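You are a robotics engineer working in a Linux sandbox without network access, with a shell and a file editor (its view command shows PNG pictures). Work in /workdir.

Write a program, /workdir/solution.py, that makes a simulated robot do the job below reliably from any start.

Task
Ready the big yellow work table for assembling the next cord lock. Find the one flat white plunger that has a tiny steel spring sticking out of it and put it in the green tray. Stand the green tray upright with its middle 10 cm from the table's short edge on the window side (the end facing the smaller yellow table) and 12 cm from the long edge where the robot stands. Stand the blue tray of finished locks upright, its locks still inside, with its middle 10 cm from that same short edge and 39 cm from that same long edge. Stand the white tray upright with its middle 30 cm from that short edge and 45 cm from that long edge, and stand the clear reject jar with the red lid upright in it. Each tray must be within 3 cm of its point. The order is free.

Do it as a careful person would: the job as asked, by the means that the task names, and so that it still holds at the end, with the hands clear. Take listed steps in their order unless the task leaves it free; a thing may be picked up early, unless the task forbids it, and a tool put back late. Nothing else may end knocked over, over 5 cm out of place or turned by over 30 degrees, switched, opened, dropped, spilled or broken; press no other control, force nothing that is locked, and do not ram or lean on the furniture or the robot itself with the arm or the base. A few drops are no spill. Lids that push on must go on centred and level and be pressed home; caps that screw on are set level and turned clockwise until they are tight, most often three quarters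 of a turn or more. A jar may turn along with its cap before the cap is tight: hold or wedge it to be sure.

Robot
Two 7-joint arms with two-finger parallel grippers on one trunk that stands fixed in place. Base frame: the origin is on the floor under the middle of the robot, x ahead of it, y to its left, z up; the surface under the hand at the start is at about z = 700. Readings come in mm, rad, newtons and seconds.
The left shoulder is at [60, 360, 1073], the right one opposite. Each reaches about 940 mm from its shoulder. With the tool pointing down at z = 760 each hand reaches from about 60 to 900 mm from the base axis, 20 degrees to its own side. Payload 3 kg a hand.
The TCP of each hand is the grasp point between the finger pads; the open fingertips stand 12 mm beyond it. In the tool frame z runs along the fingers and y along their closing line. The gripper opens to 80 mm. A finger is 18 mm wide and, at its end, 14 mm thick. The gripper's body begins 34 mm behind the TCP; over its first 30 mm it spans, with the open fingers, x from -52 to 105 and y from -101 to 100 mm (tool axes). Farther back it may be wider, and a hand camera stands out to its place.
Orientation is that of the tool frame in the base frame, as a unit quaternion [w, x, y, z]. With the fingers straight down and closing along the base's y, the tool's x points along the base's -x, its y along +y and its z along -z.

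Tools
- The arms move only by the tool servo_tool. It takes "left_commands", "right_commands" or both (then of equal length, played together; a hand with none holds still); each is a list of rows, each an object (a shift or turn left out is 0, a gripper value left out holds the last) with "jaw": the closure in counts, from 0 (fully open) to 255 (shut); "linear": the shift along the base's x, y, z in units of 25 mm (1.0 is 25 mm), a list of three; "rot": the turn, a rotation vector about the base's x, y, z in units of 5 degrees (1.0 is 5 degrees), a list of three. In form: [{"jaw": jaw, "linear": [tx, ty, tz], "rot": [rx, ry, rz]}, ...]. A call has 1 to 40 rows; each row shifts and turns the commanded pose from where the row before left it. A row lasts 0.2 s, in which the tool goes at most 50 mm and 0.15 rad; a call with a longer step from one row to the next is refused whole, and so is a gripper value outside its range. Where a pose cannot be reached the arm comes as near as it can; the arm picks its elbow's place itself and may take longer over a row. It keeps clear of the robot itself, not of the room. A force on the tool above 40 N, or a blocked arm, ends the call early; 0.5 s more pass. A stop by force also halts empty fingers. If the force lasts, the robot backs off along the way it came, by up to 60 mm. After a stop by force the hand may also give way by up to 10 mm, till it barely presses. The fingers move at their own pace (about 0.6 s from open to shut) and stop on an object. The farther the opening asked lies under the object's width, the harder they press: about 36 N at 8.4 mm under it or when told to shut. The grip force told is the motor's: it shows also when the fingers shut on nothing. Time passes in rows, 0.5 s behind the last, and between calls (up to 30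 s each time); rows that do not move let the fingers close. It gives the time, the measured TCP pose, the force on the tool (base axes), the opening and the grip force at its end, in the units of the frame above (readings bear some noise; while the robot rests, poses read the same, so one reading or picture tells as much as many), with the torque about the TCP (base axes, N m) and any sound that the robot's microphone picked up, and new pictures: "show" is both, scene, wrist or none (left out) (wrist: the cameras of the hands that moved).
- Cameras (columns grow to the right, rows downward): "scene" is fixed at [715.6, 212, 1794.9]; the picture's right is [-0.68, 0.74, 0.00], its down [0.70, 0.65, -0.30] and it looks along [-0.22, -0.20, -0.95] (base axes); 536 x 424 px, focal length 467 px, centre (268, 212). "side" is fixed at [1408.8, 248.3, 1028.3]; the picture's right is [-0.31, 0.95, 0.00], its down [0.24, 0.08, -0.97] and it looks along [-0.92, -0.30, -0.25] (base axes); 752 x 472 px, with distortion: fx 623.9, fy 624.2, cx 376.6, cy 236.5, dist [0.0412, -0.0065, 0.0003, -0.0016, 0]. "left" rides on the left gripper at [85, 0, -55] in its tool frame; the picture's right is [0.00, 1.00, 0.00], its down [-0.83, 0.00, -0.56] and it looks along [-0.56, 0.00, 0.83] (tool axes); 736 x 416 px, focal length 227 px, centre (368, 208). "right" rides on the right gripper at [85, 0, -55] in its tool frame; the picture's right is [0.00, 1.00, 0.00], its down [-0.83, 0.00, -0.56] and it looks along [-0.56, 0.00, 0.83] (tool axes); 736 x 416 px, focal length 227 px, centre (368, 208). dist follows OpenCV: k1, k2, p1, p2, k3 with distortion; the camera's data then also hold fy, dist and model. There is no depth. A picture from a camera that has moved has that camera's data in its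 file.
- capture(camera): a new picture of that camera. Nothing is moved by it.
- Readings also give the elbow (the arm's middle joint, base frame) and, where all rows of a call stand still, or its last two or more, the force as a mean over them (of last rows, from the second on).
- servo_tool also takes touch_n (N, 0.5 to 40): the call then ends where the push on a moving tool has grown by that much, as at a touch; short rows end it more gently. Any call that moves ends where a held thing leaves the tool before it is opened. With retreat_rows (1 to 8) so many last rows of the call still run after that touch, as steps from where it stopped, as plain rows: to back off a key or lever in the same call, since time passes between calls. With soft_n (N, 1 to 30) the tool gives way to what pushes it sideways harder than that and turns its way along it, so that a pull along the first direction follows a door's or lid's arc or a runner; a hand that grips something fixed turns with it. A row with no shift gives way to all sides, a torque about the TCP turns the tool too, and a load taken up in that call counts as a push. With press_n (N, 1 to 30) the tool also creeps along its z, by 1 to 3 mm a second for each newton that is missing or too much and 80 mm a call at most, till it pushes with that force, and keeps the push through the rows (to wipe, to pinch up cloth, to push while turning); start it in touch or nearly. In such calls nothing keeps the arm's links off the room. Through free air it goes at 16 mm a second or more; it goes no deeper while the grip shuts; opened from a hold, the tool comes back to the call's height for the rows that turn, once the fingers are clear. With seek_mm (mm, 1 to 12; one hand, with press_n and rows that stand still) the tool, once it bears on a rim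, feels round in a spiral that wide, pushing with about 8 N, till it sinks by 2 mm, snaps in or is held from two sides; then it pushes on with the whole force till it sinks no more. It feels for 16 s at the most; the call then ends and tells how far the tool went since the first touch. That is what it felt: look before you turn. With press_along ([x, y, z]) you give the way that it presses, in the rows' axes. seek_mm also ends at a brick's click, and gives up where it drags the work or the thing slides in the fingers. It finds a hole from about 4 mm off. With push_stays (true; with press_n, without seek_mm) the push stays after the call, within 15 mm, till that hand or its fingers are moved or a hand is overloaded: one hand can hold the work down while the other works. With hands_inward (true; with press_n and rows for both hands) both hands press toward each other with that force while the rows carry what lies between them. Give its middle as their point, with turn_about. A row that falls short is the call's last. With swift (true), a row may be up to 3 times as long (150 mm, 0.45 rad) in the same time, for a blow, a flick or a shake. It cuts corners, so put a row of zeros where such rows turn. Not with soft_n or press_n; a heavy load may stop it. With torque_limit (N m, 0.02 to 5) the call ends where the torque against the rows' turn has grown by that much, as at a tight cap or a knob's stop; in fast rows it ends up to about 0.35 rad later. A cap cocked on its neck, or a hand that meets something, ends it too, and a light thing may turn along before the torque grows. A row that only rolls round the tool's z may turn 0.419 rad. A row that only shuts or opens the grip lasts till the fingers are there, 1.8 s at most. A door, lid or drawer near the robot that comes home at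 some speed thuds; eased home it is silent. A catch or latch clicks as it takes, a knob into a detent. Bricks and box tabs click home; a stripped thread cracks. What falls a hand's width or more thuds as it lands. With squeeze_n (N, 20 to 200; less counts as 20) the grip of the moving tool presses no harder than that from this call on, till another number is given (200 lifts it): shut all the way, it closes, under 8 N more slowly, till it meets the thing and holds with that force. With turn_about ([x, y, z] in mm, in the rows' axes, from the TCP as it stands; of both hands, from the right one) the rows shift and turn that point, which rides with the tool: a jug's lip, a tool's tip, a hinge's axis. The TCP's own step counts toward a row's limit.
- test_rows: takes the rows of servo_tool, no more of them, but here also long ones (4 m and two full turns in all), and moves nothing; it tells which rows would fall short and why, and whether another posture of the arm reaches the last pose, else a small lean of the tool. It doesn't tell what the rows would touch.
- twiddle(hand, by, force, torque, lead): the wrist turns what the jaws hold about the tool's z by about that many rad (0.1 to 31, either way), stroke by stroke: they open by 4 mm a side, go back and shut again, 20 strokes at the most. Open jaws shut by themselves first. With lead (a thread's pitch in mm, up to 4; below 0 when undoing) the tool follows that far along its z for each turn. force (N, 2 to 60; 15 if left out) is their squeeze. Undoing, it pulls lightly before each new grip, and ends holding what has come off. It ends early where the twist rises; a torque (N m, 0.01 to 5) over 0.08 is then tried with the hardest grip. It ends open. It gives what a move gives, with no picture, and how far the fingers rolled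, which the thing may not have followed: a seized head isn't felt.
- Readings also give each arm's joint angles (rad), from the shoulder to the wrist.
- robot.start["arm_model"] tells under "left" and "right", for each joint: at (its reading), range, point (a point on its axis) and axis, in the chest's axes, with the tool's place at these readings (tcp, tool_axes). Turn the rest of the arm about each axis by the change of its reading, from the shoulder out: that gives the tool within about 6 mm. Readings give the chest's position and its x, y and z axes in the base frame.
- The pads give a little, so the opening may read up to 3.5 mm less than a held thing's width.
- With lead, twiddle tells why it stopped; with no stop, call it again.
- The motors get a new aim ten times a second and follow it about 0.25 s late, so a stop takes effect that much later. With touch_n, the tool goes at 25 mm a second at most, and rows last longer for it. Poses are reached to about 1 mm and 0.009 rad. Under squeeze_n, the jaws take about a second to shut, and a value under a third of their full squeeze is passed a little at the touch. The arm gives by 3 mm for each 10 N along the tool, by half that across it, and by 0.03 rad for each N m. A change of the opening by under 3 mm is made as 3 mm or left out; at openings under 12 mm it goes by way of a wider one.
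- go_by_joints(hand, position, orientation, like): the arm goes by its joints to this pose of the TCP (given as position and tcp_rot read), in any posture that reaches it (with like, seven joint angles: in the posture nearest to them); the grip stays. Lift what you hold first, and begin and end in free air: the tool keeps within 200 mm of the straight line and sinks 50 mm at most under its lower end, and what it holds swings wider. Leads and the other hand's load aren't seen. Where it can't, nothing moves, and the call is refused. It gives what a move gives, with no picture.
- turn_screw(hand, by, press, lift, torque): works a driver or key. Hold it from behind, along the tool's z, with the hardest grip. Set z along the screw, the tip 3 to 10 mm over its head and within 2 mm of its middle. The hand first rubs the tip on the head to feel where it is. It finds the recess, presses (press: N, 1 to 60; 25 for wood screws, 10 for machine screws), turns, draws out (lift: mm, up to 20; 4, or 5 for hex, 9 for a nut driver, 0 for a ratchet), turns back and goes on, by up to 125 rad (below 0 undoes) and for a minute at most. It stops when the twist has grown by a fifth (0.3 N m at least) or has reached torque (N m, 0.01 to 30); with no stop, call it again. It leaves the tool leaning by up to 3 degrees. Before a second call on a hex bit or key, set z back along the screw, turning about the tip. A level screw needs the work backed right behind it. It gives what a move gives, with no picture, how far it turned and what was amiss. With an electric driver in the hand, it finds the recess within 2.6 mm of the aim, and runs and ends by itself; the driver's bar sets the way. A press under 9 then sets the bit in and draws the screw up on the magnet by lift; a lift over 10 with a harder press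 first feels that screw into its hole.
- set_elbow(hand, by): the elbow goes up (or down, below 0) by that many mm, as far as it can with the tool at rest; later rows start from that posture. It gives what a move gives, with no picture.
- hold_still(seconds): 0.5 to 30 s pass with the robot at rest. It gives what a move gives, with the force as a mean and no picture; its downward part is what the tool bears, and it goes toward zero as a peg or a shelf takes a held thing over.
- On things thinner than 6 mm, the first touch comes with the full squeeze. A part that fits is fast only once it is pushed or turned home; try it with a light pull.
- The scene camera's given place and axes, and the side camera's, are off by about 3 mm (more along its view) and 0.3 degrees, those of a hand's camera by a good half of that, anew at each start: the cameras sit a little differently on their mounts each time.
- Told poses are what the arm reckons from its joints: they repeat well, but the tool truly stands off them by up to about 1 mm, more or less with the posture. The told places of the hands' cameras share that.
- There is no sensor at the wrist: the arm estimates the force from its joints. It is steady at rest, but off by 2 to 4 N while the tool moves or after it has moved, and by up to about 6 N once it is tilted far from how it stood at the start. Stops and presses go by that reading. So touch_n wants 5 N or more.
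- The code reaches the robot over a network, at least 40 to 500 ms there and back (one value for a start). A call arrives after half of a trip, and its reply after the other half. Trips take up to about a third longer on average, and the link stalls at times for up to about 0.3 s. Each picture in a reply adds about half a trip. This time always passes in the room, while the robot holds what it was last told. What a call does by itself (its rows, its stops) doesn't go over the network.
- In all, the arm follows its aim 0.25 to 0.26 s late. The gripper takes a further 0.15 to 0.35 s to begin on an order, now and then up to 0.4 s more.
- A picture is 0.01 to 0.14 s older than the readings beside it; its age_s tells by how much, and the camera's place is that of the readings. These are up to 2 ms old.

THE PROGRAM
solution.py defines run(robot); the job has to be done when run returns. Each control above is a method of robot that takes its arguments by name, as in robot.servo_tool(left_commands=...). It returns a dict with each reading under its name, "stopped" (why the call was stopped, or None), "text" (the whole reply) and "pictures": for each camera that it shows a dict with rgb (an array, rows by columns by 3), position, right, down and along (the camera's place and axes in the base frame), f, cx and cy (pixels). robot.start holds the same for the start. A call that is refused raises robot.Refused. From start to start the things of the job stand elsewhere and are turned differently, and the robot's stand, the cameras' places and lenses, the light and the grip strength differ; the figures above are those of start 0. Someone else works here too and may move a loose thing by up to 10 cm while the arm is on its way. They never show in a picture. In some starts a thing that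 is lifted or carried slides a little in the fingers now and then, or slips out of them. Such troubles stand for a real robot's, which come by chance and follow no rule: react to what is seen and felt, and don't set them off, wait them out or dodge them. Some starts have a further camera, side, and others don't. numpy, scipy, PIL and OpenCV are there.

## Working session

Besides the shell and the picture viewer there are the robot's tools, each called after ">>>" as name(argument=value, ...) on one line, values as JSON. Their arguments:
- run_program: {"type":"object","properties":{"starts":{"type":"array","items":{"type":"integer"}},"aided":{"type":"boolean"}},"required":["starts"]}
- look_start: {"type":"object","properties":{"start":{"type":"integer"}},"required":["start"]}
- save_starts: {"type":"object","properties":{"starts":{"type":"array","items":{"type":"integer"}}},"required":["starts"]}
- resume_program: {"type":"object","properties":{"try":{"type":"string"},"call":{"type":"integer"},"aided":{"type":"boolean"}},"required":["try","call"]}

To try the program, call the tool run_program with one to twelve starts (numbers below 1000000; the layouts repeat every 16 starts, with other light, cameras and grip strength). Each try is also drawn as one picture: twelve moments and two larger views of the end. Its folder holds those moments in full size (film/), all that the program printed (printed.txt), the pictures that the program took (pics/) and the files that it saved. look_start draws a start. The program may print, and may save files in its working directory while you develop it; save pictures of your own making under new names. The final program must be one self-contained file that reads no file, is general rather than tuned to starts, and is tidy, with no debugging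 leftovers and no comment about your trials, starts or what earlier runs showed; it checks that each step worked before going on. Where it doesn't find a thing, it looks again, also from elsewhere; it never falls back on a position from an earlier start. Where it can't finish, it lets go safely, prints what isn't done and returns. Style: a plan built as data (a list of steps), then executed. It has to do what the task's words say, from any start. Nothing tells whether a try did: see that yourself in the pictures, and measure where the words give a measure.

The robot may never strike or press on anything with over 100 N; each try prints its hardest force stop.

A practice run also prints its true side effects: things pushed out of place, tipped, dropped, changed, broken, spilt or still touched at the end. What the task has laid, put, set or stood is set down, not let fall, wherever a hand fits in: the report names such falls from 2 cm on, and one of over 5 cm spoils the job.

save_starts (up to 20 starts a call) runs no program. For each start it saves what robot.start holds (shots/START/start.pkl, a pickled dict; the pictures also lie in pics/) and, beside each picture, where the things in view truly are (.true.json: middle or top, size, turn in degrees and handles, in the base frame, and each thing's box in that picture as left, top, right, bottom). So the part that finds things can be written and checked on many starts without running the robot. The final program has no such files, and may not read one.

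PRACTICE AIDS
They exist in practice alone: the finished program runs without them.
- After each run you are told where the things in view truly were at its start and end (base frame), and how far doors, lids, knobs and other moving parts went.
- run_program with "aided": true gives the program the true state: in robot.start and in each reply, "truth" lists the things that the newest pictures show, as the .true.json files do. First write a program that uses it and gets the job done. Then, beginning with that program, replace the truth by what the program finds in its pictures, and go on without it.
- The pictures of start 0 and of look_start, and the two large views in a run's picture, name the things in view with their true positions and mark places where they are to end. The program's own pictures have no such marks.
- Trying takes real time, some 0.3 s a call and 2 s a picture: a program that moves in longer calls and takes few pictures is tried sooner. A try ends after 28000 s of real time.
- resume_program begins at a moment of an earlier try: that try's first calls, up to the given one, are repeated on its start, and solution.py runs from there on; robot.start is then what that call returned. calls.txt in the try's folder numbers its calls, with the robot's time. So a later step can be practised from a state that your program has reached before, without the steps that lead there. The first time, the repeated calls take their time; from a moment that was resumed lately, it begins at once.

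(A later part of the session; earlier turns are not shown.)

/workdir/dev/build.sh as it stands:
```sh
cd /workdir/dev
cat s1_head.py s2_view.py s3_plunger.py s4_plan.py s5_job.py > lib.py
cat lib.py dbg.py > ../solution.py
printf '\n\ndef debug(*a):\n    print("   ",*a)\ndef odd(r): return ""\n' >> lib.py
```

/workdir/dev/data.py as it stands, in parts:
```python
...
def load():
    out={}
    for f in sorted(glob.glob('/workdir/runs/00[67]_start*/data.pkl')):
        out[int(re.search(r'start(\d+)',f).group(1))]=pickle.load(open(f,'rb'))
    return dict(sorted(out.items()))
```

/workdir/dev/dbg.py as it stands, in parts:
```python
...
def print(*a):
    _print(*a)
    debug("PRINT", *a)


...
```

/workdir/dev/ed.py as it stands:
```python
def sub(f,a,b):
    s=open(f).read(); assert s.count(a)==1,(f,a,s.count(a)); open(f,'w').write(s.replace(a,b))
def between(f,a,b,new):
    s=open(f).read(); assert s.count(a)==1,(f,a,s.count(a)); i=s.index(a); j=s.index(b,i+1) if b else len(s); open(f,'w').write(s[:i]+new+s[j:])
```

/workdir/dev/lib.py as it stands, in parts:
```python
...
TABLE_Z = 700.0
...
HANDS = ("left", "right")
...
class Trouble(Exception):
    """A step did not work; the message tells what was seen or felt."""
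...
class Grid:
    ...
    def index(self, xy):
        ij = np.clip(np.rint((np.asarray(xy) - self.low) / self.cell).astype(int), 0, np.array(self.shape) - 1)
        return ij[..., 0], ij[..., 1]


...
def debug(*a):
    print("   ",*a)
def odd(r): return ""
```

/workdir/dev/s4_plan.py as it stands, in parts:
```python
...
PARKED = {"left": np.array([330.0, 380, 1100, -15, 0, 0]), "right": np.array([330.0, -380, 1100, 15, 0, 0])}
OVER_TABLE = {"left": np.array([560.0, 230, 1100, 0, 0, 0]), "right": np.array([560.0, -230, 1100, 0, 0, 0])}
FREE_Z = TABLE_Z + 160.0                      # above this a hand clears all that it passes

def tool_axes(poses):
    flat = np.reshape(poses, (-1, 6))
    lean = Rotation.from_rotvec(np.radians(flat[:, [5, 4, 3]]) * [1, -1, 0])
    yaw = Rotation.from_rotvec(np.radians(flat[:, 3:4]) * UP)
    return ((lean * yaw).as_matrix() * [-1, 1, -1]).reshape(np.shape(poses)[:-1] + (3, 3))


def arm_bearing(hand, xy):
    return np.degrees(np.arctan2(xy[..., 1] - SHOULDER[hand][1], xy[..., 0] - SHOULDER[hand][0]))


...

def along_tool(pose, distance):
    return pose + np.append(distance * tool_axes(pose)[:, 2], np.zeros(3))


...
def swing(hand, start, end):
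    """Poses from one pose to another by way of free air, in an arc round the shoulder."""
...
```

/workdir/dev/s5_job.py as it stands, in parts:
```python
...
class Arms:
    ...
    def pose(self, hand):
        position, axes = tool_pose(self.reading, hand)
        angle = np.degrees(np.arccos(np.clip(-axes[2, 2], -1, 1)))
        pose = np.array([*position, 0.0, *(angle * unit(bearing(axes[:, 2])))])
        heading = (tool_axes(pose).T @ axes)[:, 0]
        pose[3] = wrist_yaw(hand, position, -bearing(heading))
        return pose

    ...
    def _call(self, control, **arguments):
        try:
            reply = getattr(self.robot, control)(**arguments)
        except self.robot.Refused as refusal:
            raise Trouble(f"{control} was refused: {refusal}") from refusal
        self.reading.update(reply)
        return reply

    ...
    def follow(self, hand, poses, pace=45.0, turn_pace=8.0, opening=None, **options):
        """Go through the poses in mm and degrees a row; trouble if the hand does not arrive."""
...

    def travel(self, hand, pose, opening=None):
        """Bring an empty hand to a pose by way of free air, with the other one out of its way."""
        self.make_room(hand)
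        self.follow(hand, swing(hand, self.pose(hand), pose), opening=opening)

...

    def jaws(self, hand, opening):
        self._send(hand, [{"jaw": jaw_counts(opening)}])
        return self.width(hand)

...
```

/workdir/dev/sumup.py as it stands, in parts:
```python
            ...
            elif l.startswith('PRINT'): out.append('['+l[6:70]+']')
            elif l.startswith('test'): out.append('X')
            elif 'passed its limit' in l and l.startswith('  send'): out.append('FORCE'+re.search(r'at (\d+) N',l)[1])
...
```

```bash
cd /workdir; grep "send right\|PRINT" runs/021_start2006/log.txt | sed -E 's/\{[^}]*\}//; s/\] [0-9.]+ \[[^]]*\] q/] q/; s/None.*//; s/stopped.*//; s/  send right//' | awk '$1>=8 || /PRINT/' | cut -c1-130 | head -60; ls shots | head -3; python3 -c "
import pickle,glob
s=pickle.load(open(glob.glob('/workdir/shots/*/start.pkl')[0],'rb')); print(s['arm_model']['right'])" | cut -c1-1100
```

```text
 10  -> [329.9, -380.4, 1099.8, 14.9, 0.0, 0.0] q [0.0, -1.0, -0.1, 2.8, -0.1, 1.3, -0.3] 1323 
 16  -> [633.9, -141.7, 846.0, 14.9, 0.0, 0.0] q [0.3, 0.5, 0.1, 2.0, -0.1, 0.7, 0.2] 1307 
 21  -> [630.3, -141.8, 761.2, 14.9, -0.1, -0.0] q [0.3, 0.7, 0.1, 1.9, -0.1, 0.5, 0.2] 1264 
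 10  -> [574.3, -157.5, 761.7, -0.3, 0.1, 0.1] q [0.3, 0.6, 0.0, 2.2, -0.0, 0.4, 0.4] 1292 
 16  -> [330.2, -380.5, 1099.8, 15.1, 0.1, 0.1] q [0.1, -1.0, -0.1, 2.8, -0.1, 1.3, -0.2] 1321 
 23  -> [365.5, 148.4, 768.4, 76.9, -0.3, -0.1] q [0.8, 0.7, 0.2, 2.0, -0.2, 0.5, -0.1] 1275 
 11  -> [366.8, 146.0, 712.7, 76.8, 0.4, 0.3] q [0.8, 0.8, 0.2, 2.0, -0.3, 0.4, -0.1] 1240 
 38  -> [630.1, -9.5, 744.2, 15.1, -0.1, -0.1] q [0.6, 0.9, -0.0, 1.7, 0.0, 0.6, 0.3] 1217 
 8  -> [733.9, -25.4, 755.7, 15.1, -0.1, -0.1] q [0.5, 1.1, -0.0, 1.2, 0.0, 0.9, 0.2] 1148 
 19  -> [732.7, -24.4, 717.8, 15.1, -0.1, -0.1] q [0.5, 1.2, -0.0, 1.1, 0.0, 0.8, 0.2] 1120 
 12  -> [757.7, -11.8, 895.1, 26.5, 0.0, -0.1] q [0.4, 1.0, 0.0, 1.0, -0.0, 1.2, 0.0] 1183 
 22  -> [330.1, -379.6, 1100.0, 15.1, 0.1, 0.5] q [0.1, -1.0, -0.1, 2.8, -0.1, 1.3, -0.2] 1321 
 20  -> [664.7, -25.0, 803.4, 89.8, 10.5, 0.1] q [0.5, 0.7, -0.0, 1.8, -0.1, 0.5, -0.9] 1250 
 15  -> [676.4, -22.9, 728.3, 89.9, 9.9, 0.2] q [0.5, 0.9, -0.0, 1.6, -0.2, 0.4, -0.9] 1194 
 40  -> [305.8, 238.2, 741.7, 90.2, 9.7, -0.1] q [1.3, 0.8, -0.1, 1.8, -0.2, 0.5, -0.2] 1234 
 10  -> [289.5, 230.2, 728.3, 90.3, 10.3, 0.3] q [1.3, 0.8, -0.1, 1.9, -0.2, 0.4, -0.1] 1232 
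 24  -> [330.0, -380.0, 1099.4, 14.7, 0.1, 0.5] q [0.4, -1.0, -0.4, 2.8, -0.3, 1.4, 0.0] 1301 
 16  -> [603.2, -312.7, 894.9, 5.4, -0.2, -0.4] q [0.6, 0.3, -0.5, 2.2, 0.2, 0.7, -0.2] 1354 
 10  -> [574.4, -157.8, 846.2, 14.8, 0.1, 0.4] q [0.8, 0.4, -0.4, 2.2, 0.3, 0.6, -0.1] 1333 
 21  -> [574.5, -166.4, 761.1, 15.1, 0.1, 0.2] q [0.7, 0.6, -0.3, 2.2, 0.4, 0.4, -0.2] 1288 
 28  -> [784.5, -382.8, 772.0, -0.0, 0.0, 0.0] q [0.2, 1.0, -0.4, 1.4, 0.4, 0.8, -0.2] 1180 
 10  -> [784.0, -382.4, 761.3, -0.0, 0.0, 0.0] q [0.2, 1.0, -0.4, 1.4, 0.4, 0.8, -0.2] 1173 
 16  -> [329.6, -380.2, 1099.8, 15.2, 0.1, 0.0] q [0.3, -1.0, -0.3, 2.8, -0.3, 1.4, -0.0] 1307 
 22  -> [512.0, -348.3, 803.0, 118.5, 8.8, 4.7] q [2.4, -0.4, -2.5, 2.6, -0.8, 0.2, -1.5] 1337 
 15  -> [521.4, -338.9, 727.8, 118.0, 8.9, 5.1] q [2.2, -0.8, -2.4, 2.3, -1.6, 0.3, -1.0] 1247 
 40  -> [630.2, 52.0, 741.2, 90.2, 10.3, 0.3] q [2.9, -1.7, -1.7, 1.5, -1.9, 1.4, -0.3] 1012 
 11  -> [629.3, 53.9, 741.9, 90.2, 10.2, 0.2] q [2.9, -1.7, -1.7, 1.5, -1.9, 1.4, -0.3] 1013 
 10  -> [629.7, 49.2, 727.7, 89.9, 10.0, 0.2] q [2.9, -1.7, -1.7, 1.5, -1.9, 1.3, -0.3] 1009 
PRINT blue tray: the right hand fell short of its aim
 21  -> [329.9, -380.1, 1099.1, 14.9, -0.0, 0.2] q [1.1, -1.5, -0.8, 2.7, -0.8, 1.8, 0.5] 1161 
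 21  -> [616.7, 47.3, 803.1, 90.9, 9.9, -0.1] q [2.9, -1.4, -1.9, 1.6, -1.6, 1.2, -0.2] 1104 
 14  -> [630.5, 47.7, 728.4, 89.9, 9.9, 0.2] q [2.9, -1.7, -1.8, 1.5, -1.9, 1.3, -0.3] 1012 
 16  -> [620.9, 56.7, 740.9, 89.4, 10.2, -0.2] q [2.9, -1.7, -1.7, 1.6, -1.9, 1.4, -0.2] 1013 
 10  -> [621.6, 56.0, 738.9, 89.8, 10.0, 0.2] q [2.9, -1.7, -1.7, 1.6, -1.9, 1.4, -0.2] 1012 
 11  -> [621.4, 54.6, 731.5, 89.3, 10.2, 0.1] q [2.9, -1.7, -1.7, 1.5, -1.9, 1.4, -0.2] 1009 
PRINT blue tray: the right hand fell short of its aim
 21  -> [330.5, -379.9, 1099.7, 14.9, 0.2, 0.0] q [1.1, -1.5, -0.8, 2.7, -0.8, 1.8, 0.6] 1161 
 16  -> [783.8, -382.2, 845.7, 0.0, 0.1, -0.1] q [2.3, -1.4, -1.8, 1.4, -1.3, 1.4, 0.5] 1113 
 21  -> [784.4, -384.3, 760.4, 0.0, 0.1, -0.1] q [2.4, -1.5, -1.9, 1.3, -1.4, 1.3, 0.5] 1069 
 10  -> [724.2, -382.6, 760.6, 0.0, -0.1, -0.2] q [2.2, -1.4, -1.9, 1.6, -1.4, 1.2, 0.6] 1089 
 16  -> [329.7, -379.9, 1099.7, 14.9, 0.1, 0.0] q [1.1, -1.5, -0.8, 2.7, -0.8, 1.8, 0.5] 1169 
 22  -> [824.0, -277.2, 796.0, 36.2, 17.7, 0.7] q [2.4, -1.5, -1.9, 1.4, -1.7, 1.1, 0.1] 1067 
 14  -> [843.8, -274.3, 724.8, 36.2, 18.2, 0.5] q [2.6, -1.6, -2.0, 1.2, -1.6, 0.9, 0.1] 1038 
 40  -> [660.4, -35.7, 736.1, 90.1, 9.8, 14.8] q [2.6, -1.5, -2.0, 1.7, -1.6, 0.8, -0.4] 1065 
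 10  -> [615.6, 9.7, 725.4, 90.1, 10.3, 15.1] q [2.7, -1.5, -2.0, 1.7, -1.7, 0.8, -0.2] 1065 
 21  -> [329.9, -379.9, 1099.8, 14.8, -0.5, -0.1] q [1.0, -1.4, -0.7, 2.7, -0.7, 1.7, 0.4] 1201 
 16  -> [724.6, -382.7, 845.5, 0.3, -0.2, -0.0] q [2.2, -1.2, -2.0, 1.7, -1.2, 1.2, 0.6] 1173 
 21  -> [722.9, -384.7, 760.2, 0.2, -0.1, -0.0] q [2.3, -1.3, -2.1, 1.6, -1.2, 1.1, 0.6] 1130 
 27  -> [671.9, -73.5, 808.9, 15.1, 0.0, 0.0] q [2.7, -1.3, -2.0, 1.6, -1.3, 1.2, 0.8] 1138 
 13  -> [671.8, -75.0, 807.5, 15.1, 0.2, 0.5] q [2.6, -1.5, -1.8, 1.6, -1.5, 1.4, 0.8] 1081 
 22  -> [672.1, -73.2, 760.3, 15.1, 0.0, -0.1] q [2.7, -1.5, -1.9, 1.6, -1.5, 1.3, 0.8] 1072 
PRINT jar: the right hand fell short of its aim
 18  -> [330.2, -379.6, 1098.9, 14.9, 0.1, -0.2] q [1.1, -1.5, -0.8, 2.7, -0.8, 1.8, 0.5] 1168 
PRINT The table is ready.
0
1
10
{'at': [0.21485, -0.18623, 0.11397, 2.45638, 0.02775, 0.87092, 0.30962], 'range': [[-2.86234, 2.86234], [-1.72788, 1.72788], [-2.86234, 2.86234], [0.10472, 3.03687], [-2.86234, 2.86234], [-0.57596, 3.12414], [-3.64774, 2.07694]], 'point': [[60.0, -360.0, 0.0], [60.0, -360.0, 0.0], [2.8, -372.5, 310.5], [79.5, -346.1, 325.7], [409.1, -238.4, 141.3], [409.1, -238.4, 141.3], [492.9, -211.7, 34.3]], 'axis': [[0.0, 0.0, 1.0], [-0.2132, 0.977, 0.0], [-0.181, -0.0395, 0.9827], [-0.3211, 0.9468, -0.0211], [0.7284, 0.2327, -0.6444], [-0.3042, 0.9526, 0.0001], [-0.0004, -0.0001, -1.0]], 'slides': [False, False, False, False, False, False, False], 'tcp': [492.9, -211.7, -65.7], 'tool_axes': [[-1.0, 0.0004, 0.0004], [0.0004, 1.0, -0.0001], [-0.0004, -0.0001, -1.0]]}
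```

```bash
cd /workdir/dev; cat > e25.py <<'E'
from ed import *
between('s5_job.py','    def travel(self','    def jaws(','''    def _go(self, hand, pose, opening):
        """Up, across and down; across by the joints, as a straight way may flip the arm at its shoulder."""
        poses = swing(hand, self.pose(hand), pose)
        if len(poses) > 1:
            if self.pose(hand)[2] < FREE_Z - 5:
                self.follow(hand, poses[:2])
            x, y, z, w = Rotation.from_matrix(tool_axes(poses[-3])).as_quat()
            try:
                self._call("go_by_joints", hand=hand, position=poses[-3][:3].tolist(), orientation=[w, x, y, z],
                           like=elbow_up(hand, poses[-3]))
                debug("  joints", hand, np.round(poses[-3]).tolist(), "q", np.round(self.reading[hand + "_joint angles"], 1).tolist(), round(self.reading[hand + "_elbow"][2]), self.reading["time"], self.reading["stopped"], odd(self.reading))
            except Trouble as trouble:
                debug("NOJOINTS", np.round(poses[-3]).tolist(), trouble)
                self.follow(hand, poses[1:-2])
            if np.linalg.norm(self.pose(hand)[:3] - poses[-3][:3]) > 8:
                raise Trouble(f"the {hand} hand was stopped on its way")
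        self.follow(hand, poses[-2:], opening=opening)

    def travel(self, hand, pose, opening=None):
        """Bring an empty hand to a pose by way of free air, with the other one out of its way."""
        self.make_room(hand)
        self._go(hand, pose, opening)

    def make_room(self, hand):
        self.park(HANDS[1 - HANDS.index(hand)])

    def park(self, hand):
        if np.abs(self.pose(hand) - PARKED[hand]).max() > 10:
            self._go(hand, PARKED[hand], 80.0)

''')
sub('s4_plan.py','FREE_Z = TABLE_Z + 160.0 ','FREE_Z = TABLE_Z + 190.0 ')
sub('s4_plan.py','''def along_tool(''','''def elbow_up(hand, pose):
    """Rough joint angles for a pose, with the elbow straight above the line from shoulder to wrist."""
    outward, mirror = arm_bearing(hand, pose), 1 if hand == "right" else -1
    return np.radians([mirror * outward, 20, 0, 115, 0, 45, mirror * (outward - pose[3])]).tolist()


def along_tool(''')
E
python3 e25.py; sh build.sh; sed -i "s/            elif l.startswith('test'): out.append('X')/            elif l.startswith('test'): out.append('X')\n            elif l.startswith('NOJOINTS'): out.append('NOJOINTS')\n            elif re.search(r' q \\\\[(\\\\S+), (\\\\S+), (\\\\S+),',l) and abs(float(re.search(r' q \\\\[(\\\\S+), (\\\\S+), (\\\\S+),',l)[3]))>0.8 and 'FLIP' not in out[-1:]: out.append('FLIP')/" sumup.py; python3 sumup.py 021
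```

```text
== 021_start2006
   p:r L52, j:r ASIDE, p:r L43, g:r, X, b:r L57, j:r ASIDE, b:r, FLIP, [blue tray: the right hand fell short of its aim], b:r, FLIP, [blue tray: the right hand fell short of its aim], b:l, j:r ASIDE, FLIP, w:r p15, FLIP, X, j:r L47, FLIP, [jar: the right hand fell short of its aim], j:l L47, [The table is ready.]
```

>>> run_program(starts=[2006,2004,2008])

```text
start 2006: the program ran to its end; ended at 496 s after 242 calls; force stops 0; side effects: none; picture: runs/022_start2006/film.png
truly, at the start (base frame, mm): cord lock plunger with a spring on it middle [366.0, 145.0, 702.0], turned -13.0 degrees; pass tray top [729.0, -23.0, 704.0], turned -90.0 degrees; green parts tray middle [729.0, -23.0, 717.0], turned -90.0 degrees; assembly spot top [310.0, 150.0, 700.0], turned -90.0 degrees; blue parts tray middle [572.0, -312.0, 717.0], turned -62.0 degrees; yellow work table top [650.0, -70.0, 700.0], turned -90.0 degrees; white parts tray middle [894.0, -308.0, 715.0], turned 126.0 degrees; reject jar middle [630.0, -140.0, 744.0], turned -92.0 degrees; reject tray top [894.0, -308.0, 704.0], turned 126.0 degrees; cord lock plunger middle [524.0, 74.0, 702.0], turned 4.0 degrees; cord lock housing middle [505.0, 85.0, 704.0], turned 75.0 degrees; cord lock plunger middle [531.0, 52.0, 702.0], turned 144.0 degrees; cord lock housing middle [490.0, 90.0, 704.0], turned 72.0 degrees; finished cord lock middle [569.0, -355.0, 708.0], turned 120.0 degrees; cord lock button middle [563.0, -359.0, 708.0], slid to -0.0 (shut 0.0, open 3.0); cord lock housing middle [488.0, 68.0, 711.0], turned 71.0 degrees
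truly, at the end (base frame, mm): cord lock plunger with a spring on it middle [342.0, 230.0, 706.0], turned -74.0 degrees; pass tray top [340.0, 230.0, 704.0], turned -90.0 degrees; green parts tray middle [340.0, 230.0, 717.0], turned -90.0 degrees; assembly spot top [310.0, 150.0, 700.0], turned -90.0 degrees; blue parts tray middle [610.0, 230.0, 717.0], turned -90.0 degrees; yellow work table top [650.0, -70.0, 700.0], turned -90.0 degrees; white parts tray middle [670.0, 30.0, 715.0], turned -180.0 degrees; reject jar middle [672.0, 29.0, 748.0], turned -135.0 degrees; reject tray top [670.0, 30.0, 704.0], turned -180.0 degrees; finished cord lock middle [340.0, -355.0, 704.0], turned -90.0 degrees; finished cord lock middle [400.0, -370.0, 704.0], turned -6.0 degrees; finished cord lock middle [375.0, -310.0, 704.0], turned -72.0 degrees; finished cord lock middle [315.0, -295.0, 704.0], turned -74.0 degrees; parts scoop middle [350.0, -510.0, 716.0], turned -75.0 degrees; finished cord lock middle [350.0, -250.0, 704.0], turned 57.0 degrees; finished cord lock middle [410.0, -265.0, 704.0], turned 145.0 degrees
truly, parts that move: cord lock button slides from 0 (shut) to 3 (open) mm: -0 at the start, -0 to -0 on the way, -0 at the end; kitchen scale tare button slides from 0 (shut) to 2 (open) mm: -0 at the start, -0 to -0 on the way, -0 at the end
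The table is ready.

start 2004: the program ran to its end; ended at 300 s after 154 calls; force stops 0; side effects: none; picture: runs/022_start2004/film.png
truly, at the start (base frame, mm): cord lock plunger with a spring on it middle [241.0, 264.0, 702.0], turned 43.0 degrees; pass tray top [683.0, 138.0, 704.0], turned -90.0 degrees; green parts tray middle [683.0, 138.0, 717.0], turned -90.0 degrees; assembly spot top [310.0, 150.0, 700.0], turned -90.0 degrees; blue parts tray middle [510.0, -319.0, 717.0], turned -9.0 degrees; yellow work table top [650.0, -70.0, 700.0], turned -90.0 degrees; white parts tray middle [846.0, -72.0, 715.0], turned 40.0 degrees; reject jar middle [735.0, -260.0, 744.0], turned 133.0 degrees; reject tray top [846.0, -72.0, 704.0], turned 40.0 degrees; jar lid middle [735.0, -260.0, 784.0], turned 133.0 degrees; finished cord lock middle [551.0, -306.0, 708.0], turned 125.0 degrees; cord lock button middle [546.0, -310.0, 708.0], slid to -0.0 (shut 0.0, open 3.0); finished cord lock middle [515.0, -297.0, 708.0], turned 7.0 degrees; finished cord lock middle [543.0, -348.0, 708.0], turned 173.0 degrees; cord lock button middle [542.0, -354.0, 708.0], slid to -0.0 (shut 0.0, open 3.0); finished cord lock middle [477.0, -289.0, 708.0], turned 90.0 degrees
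truly, at the end (base frame, mm): cord lock plunger with a spring on it middle [325.0, 232.0, 706.0], turned 90.0 degrees; pass tray top [340.0, 232.0, 704.0], turned -90.0 degrees; green parts tray middle [340.0, 232.0, 717.0], turned -90.0 degrees; assembly spot top [310.0, 150.0, 700.0], turned -90.0 degrees; blue parts tray middle [610.0, 230.0, 717.0], turned 90.0 degrees; yellow work table top [650.0, -70.0, 700.0], turned -90.0 degrees; white parts tray middle [671.0, 32.0, 715.0], turned 90.0 degrees; reject jar middle [672.0, 33.0, 748.0], turned 147.0 degrees; reject tray top [671.0, 32.0, 704.0], turned 90.0 degrees; finished cord lock middle [340.0, -355.0, 704.0], turned -90.0 degrees; finished cord lock middle [400.0, -370.0, 704.0], turned -6.0 degrees; finished cord lock middle [375.0, -310.0, 704.0], turned -72.0 degrees; finished cord lock middle [315.0, -295.0, 704.0], turned -74.0 degrees; cord lock button middle [321.0, -293.0, 704.0], slid to -0.0 (shut 0.0, open 3.0); parts scoop middle [350.0, -510.0, 716.0], turned -75.0 degrees; finished cord lock middle [350.0, -250.0, 704.0], turned 57.0 degrees
truly, parts that move: cord lock button slides from 0 (shut) to 3 (open) mm: -0 at the start, -0 to -0 on the way, -0 at the end; kitchen scale tare button slides from 0 (shut) to 2 (open) mm: -0 at the start, -0 to -0 on the way, -0 at the end
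The table is ready.

start 2008: the program ran to its end; ended at 340 s after 211 calls; force stops 0; side effects: none; picture: runs/022_start2008/film.png
truly, at the start (base frame, mm): cord lock plunger with a spring on it middle [939.0, -284.0, 702.0], turned -165.0 degrees; pass tray top [561.0, -315.0, 704.0], turned 90.0 degrees; green parts tray middle [561.0, -315.0, 717.0], turned 90.0 degrees; assembly spot top [890.0, -350.0, 700.0], turned 90.0 degrees; blue parts tray middle [692.0, 142.0, 717.0], turned -7.0 degrees; yellow work table top [550.0, -130.0, 700.0], turned 90.0 degrees; white parts tray middle [303.0, -202.0, 715.0], turned 15.0 degrees; reject jar middle [503.0, 173.0, 744.0], turned 102.0 degrees; reject tray top [303.0, -202.0, 704.0], turned 15.0 degrees; jar lid middle [503.0, 173.0, 784.0], turned 102.0 degrees; tissue pack middle [290.0, -400.0, 737.0]; cord lock plunger middle [659.0, -232.0, 702.0], turned -62.0 degrees; finished cord lock middle [651.0, 130.0, 708.0], turned -82.0 degrees; cord lock plunger middle [669.0, -252.0, 702.0], turned -36.0 degrees; cord lock plunger middle [676.0, -274.0, 702.0], turned -176.0 degrees; kitchen scale tare button middle [534.0, 255.0, 719.0], slid to -0.0 (shut 0.0, open 2.0)
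truly, at the end (base frame, mm): cord lock plunger with a spring on it middle [862.0, -428.0, 706.0], turned 105.0 degrees; pass tray top [860.0, -429.0, 704.0], turned 90.0 degrees; green parts tray middle [860.0, -429.0, 717.0], turned 90.0 degrees; assembly spot top [890.0, -350.0, 700.0], turned 90.0 degrees; blue parts tray middle [586.0, -429.0, 717.0], turned 0.0 degrees; yellow work table top [550.0, -130.0, 700.0], turned 90.0 degrees; white parts tray middle [528.0, -228.0, 715.0], turned 0.0 degrees; reject jar middle [527.0, -227.0, 748.0], turned 90.0 degrees; reject tray top [528.0, -228.0, 704.0], turned 0.0 degrees; tissue pack middle [290.0, -400.0, 737.0]; jar lid middle [527.0, -227.0, 788.0], turned 90.0 degrees; rubber stamp middle [530.0, 470.0, 734.0], turned -95.0 degrees; desk lamp middle [575.0, 566.0, 928.0], turned 20.0 degrees; kitchen scale tare button middle [534.0, 255.0, 719.0], slid to -0.0 (shut 0.0, open 2.0)
truly, parts that move: kitchen scale tare button slides from 0 (shut) to 2 (open) mm: -0 at the start, -0 to -0 on the way, -0 at the end; cord lock button slides from 0 (shut) to 3 (open) mm: -0 at the start, -0 to -0 on the way, -0 at the end
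jar: it slid in the fingers
The robot stands at the table's back; the trays' points are measured from its front edge.
The table is ready.
```

```bash
cd /workdir; ls; python3 dev/sumup.py 022
```

```text
dev
pics
runs
shots
solution.py
start0
== 022_start2004
   X, X, X, p:r L43, NOJOINTS, g:r, X, b:r L35, w:r, j:r L47, [The table is ready.]
== 022_start2006
   p:r L52, j:r ASIDE, p:r L43, g:r, X, b:r L57, j:r ASIDE, b:r L57, j:r ASIDE, b:r L57, w:r L62, j:r ASIDE, w:r, j:r L47, [The table is ready.]
== 022_start2008
   p:r L43, g:r, b:r, w:r, FLIP, j:l L47, [jar: it slid in the fingers], j:l L47, [The robot stands at the table's back; the trays' points are meas], [The table is ready.]
```

```bash
cd /workdir; wc dev/s*.py solution.py; cat dev/build.sh; cat dev/dbg.py; cat dev/s1_head.py
```

```text
   140    626   4959 dev/s1_head.py
   235   1542  12193 dev/s2_view.py
    59    368   2909 dev/s3_plunger.py
   398   2928  22495 dev/s4_plan.py
   590   3051  29964 dev/s5_job.py
    20    123   1492 dev/sumup.py
  1443   8565  72922 solution.py
  2885  17203 146934 total
cd /workdir/dev
cat s1_head.py s2_view.py s3_plunger.py s4_plan.py s5_job.py > lib.py
cat lib.py dbg.py > ../solution.py
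printf '\n\ndef debug(*a):\n    print("   ",*a)\ndef odd(r): return ""\n' >> lib.py


_LOG = open("log.txt", "w")


def debug(*a):
    _LOG.write(" ".join(str(x) for x in a) + "\n")
    _LOG.flush()


_print = print


def print(*a):
    _print(*a)
    debug("PRINT", *a)


def odd(reading):
    known = ("time", "left_", "right_", "chest", "left joints", "right joints", "stopped in")
    return " / ".join(l for l in reading["text"].split("\n") if l and not l.startswith(known))[:300]
"""Ready the yellow work table for the next cord lock.

The spring plunger goes into the green tray, the three trays go to their points and the reject
jar into the white tray. Lengths are in mm, angles in degrees, places in the robot's base frame.
"""
import itertools
from collections import namedtuple
from functools import partial

import cv2
import numpy as np
from scipy import ndimage
from scipy.optimize import minimize
from scipy.sparse import coo_matrix
from scipy.sparse.csgraph import dijkstra
from scipy.spatial import cKDTree
from scipy.spatial.transform import Rotation

# ---------------------------------------------------------------------------- the job

# Steps as (action, thing, aim). A tray's aim is its distance from the table's short edge on the
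# window side and from its front long edge.
PLAN = [
    ("put in", "plunger", "green tray"),
    ("stand at", "green tray", (100, 120)),
    ("stand at", "blue tray", (100, 390)),
    ("stand at", "white tray", (300, 450)),
    ("stand in", "jar", "white tray"),
]

# Top outline (length, width, corner radius), height and colour of what is recognised by its top.
Shape = namedtuple("Shape", "length width corner height colour")
SHAPES = {
    "green tray": Shape(146, 116, 18, 35, "green"),
    "blue tray": Shape(156, 126, 18, 35, "blue"),
    "white tray": Shape(126, 106, 18, 30, "white"),
    "jar": Shape(54, 54, 27, 91, "red"),
}
TABLE_Z = 700.0
TRAY_FLOOR = 4.0
TRAY_LIP = 3.0       # the lip stands out beyond the wall
TRAY_DRAFT = 10.0    # the walls lean outward
JAR_BULGE = 5.0      # the body stands out beyond the lid
PLUNGER_HEIGHT = 3.5

HANDS = ("left", "right")
SHOULDER = {"left": np.array([60.0, 360.0, 1073.0]), "right": np.array([60.0, -360.0, 1073.0])}
CAMERA_IN_TOOL = np.array([85.0, 0.0, -55.0])
UP = np.array([0.0, 0.0, 1.0])

Place = namedtuple("Place", "xy yaw score")


class Trouble(Exception):
    """A step did not work; the message tells what was seen or felt."""


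class Slip(Trouble):
    """A held thing slid in the fingers or left them."""


# ---------------------------------------------------------------------------- geometry

def unit(angle):
    return np.array([np.cos(np.radians(angle)), np.sin(np.radians(angle))])


def bearing(vector):
    return float(np.degrees(np.arctan2(vector[1], vector[0])))


def wrap(angle, period=360.0):
    return (angle + period / 2) % period - period / 2


def turned(points, angle):
    """Plane points turned about the origin."""
    c, s = unit(angle)
    return np.asarray(points, float) @ np.array([[c, s], [-s, c]])


def at_height(xy, z):
    xy = np.asarray(xy, float)
    return np.concatenate([xy, np.broadcast_to(z, xy.shape[:-1])[..., None]], -1)


def box_distance(points, length, width, corner):
    """Signed distance of plane points from a rounded rectangle about the origin."""
    q = np.abs(points) - [length / 2 - corner, width / 2 - corner]
    return np.linalg.norm(np.maximum(q, 0), axis=-1) + np.minimum(q.max(-1), 0) - corner


def outline(shape, spacing=5.0):
    """Points round a shape's top and their outward normals."""
    half = np.array([shape.length, shape.width]) / 2 - shape.corner
    points, normals = [], []
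    for side, sign in enumerate([(1, 1), (-1, 1), (-1, -1), (1, -1)]):
        for angle in np.arange(0, 90, np.degrees(spacing / shape.corner)):
            normals.append(unit(90 * side + angle))
            points.append(half * sign + shape.corner * normals[-1])
        normal, onward = unit(90 * side + 90), unit(90 * side + 180)
        for run_length in np.arange(0, 2 * half[side % 2], spacing):
            normals.append(normal)
            points.append(half * sign + shape.corner * normal + run_length * onward)
    return np.array(points), np.array(normals)


def disc(radius):
    reach = np.arange(-int(radius), int(radius) + 1)
    return (np.hypot(*np.meshgrid(reach, reach)) <= radius).astype(np.uint8)


class Grid:
    """A level raster, indexed by [x, y]."""

    def __init__(self, low, high, cell):
        self.low, self.cell = np.asarray(low, float), cell
        axes = [np.arange(a, b + cell / 2, cell) for a, b in zip(low, high)]
        self.xy = np.stack(np.meshgrid(*axes, indexing="ij"), -1)
        self.shape = self.xy.shape[:2]

    @classmethod
    def about(cls, centre, reach, cell):
        reach = round(reach / cell) * cell
        return cls(np.asarray(centre, float) - reach, np.asarray(centre, float) + reach, cell)

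    def index(self, xy):
        ij = np.clip(np.rint((np.asarray(xy) - self.low) / self.cell).astype(int), 0, np.array(self.shape) - 1)
        return ij[..., 0], ij[..., 1]


def correlate(image, kernel):
    return cv2.filter2D(image.astype(np.float32), -1, kernel.astype(np.float32), borderType=cv2.BORDER_CONSTANT)


def tool_pose(reading, hand):
    w, x, y, z = reading[hand + "_tcp_rot"]
    return np.array(reading[hand + "_position"], float), Rotation.from_quat([x, y, z, w]).as_matrix()
```

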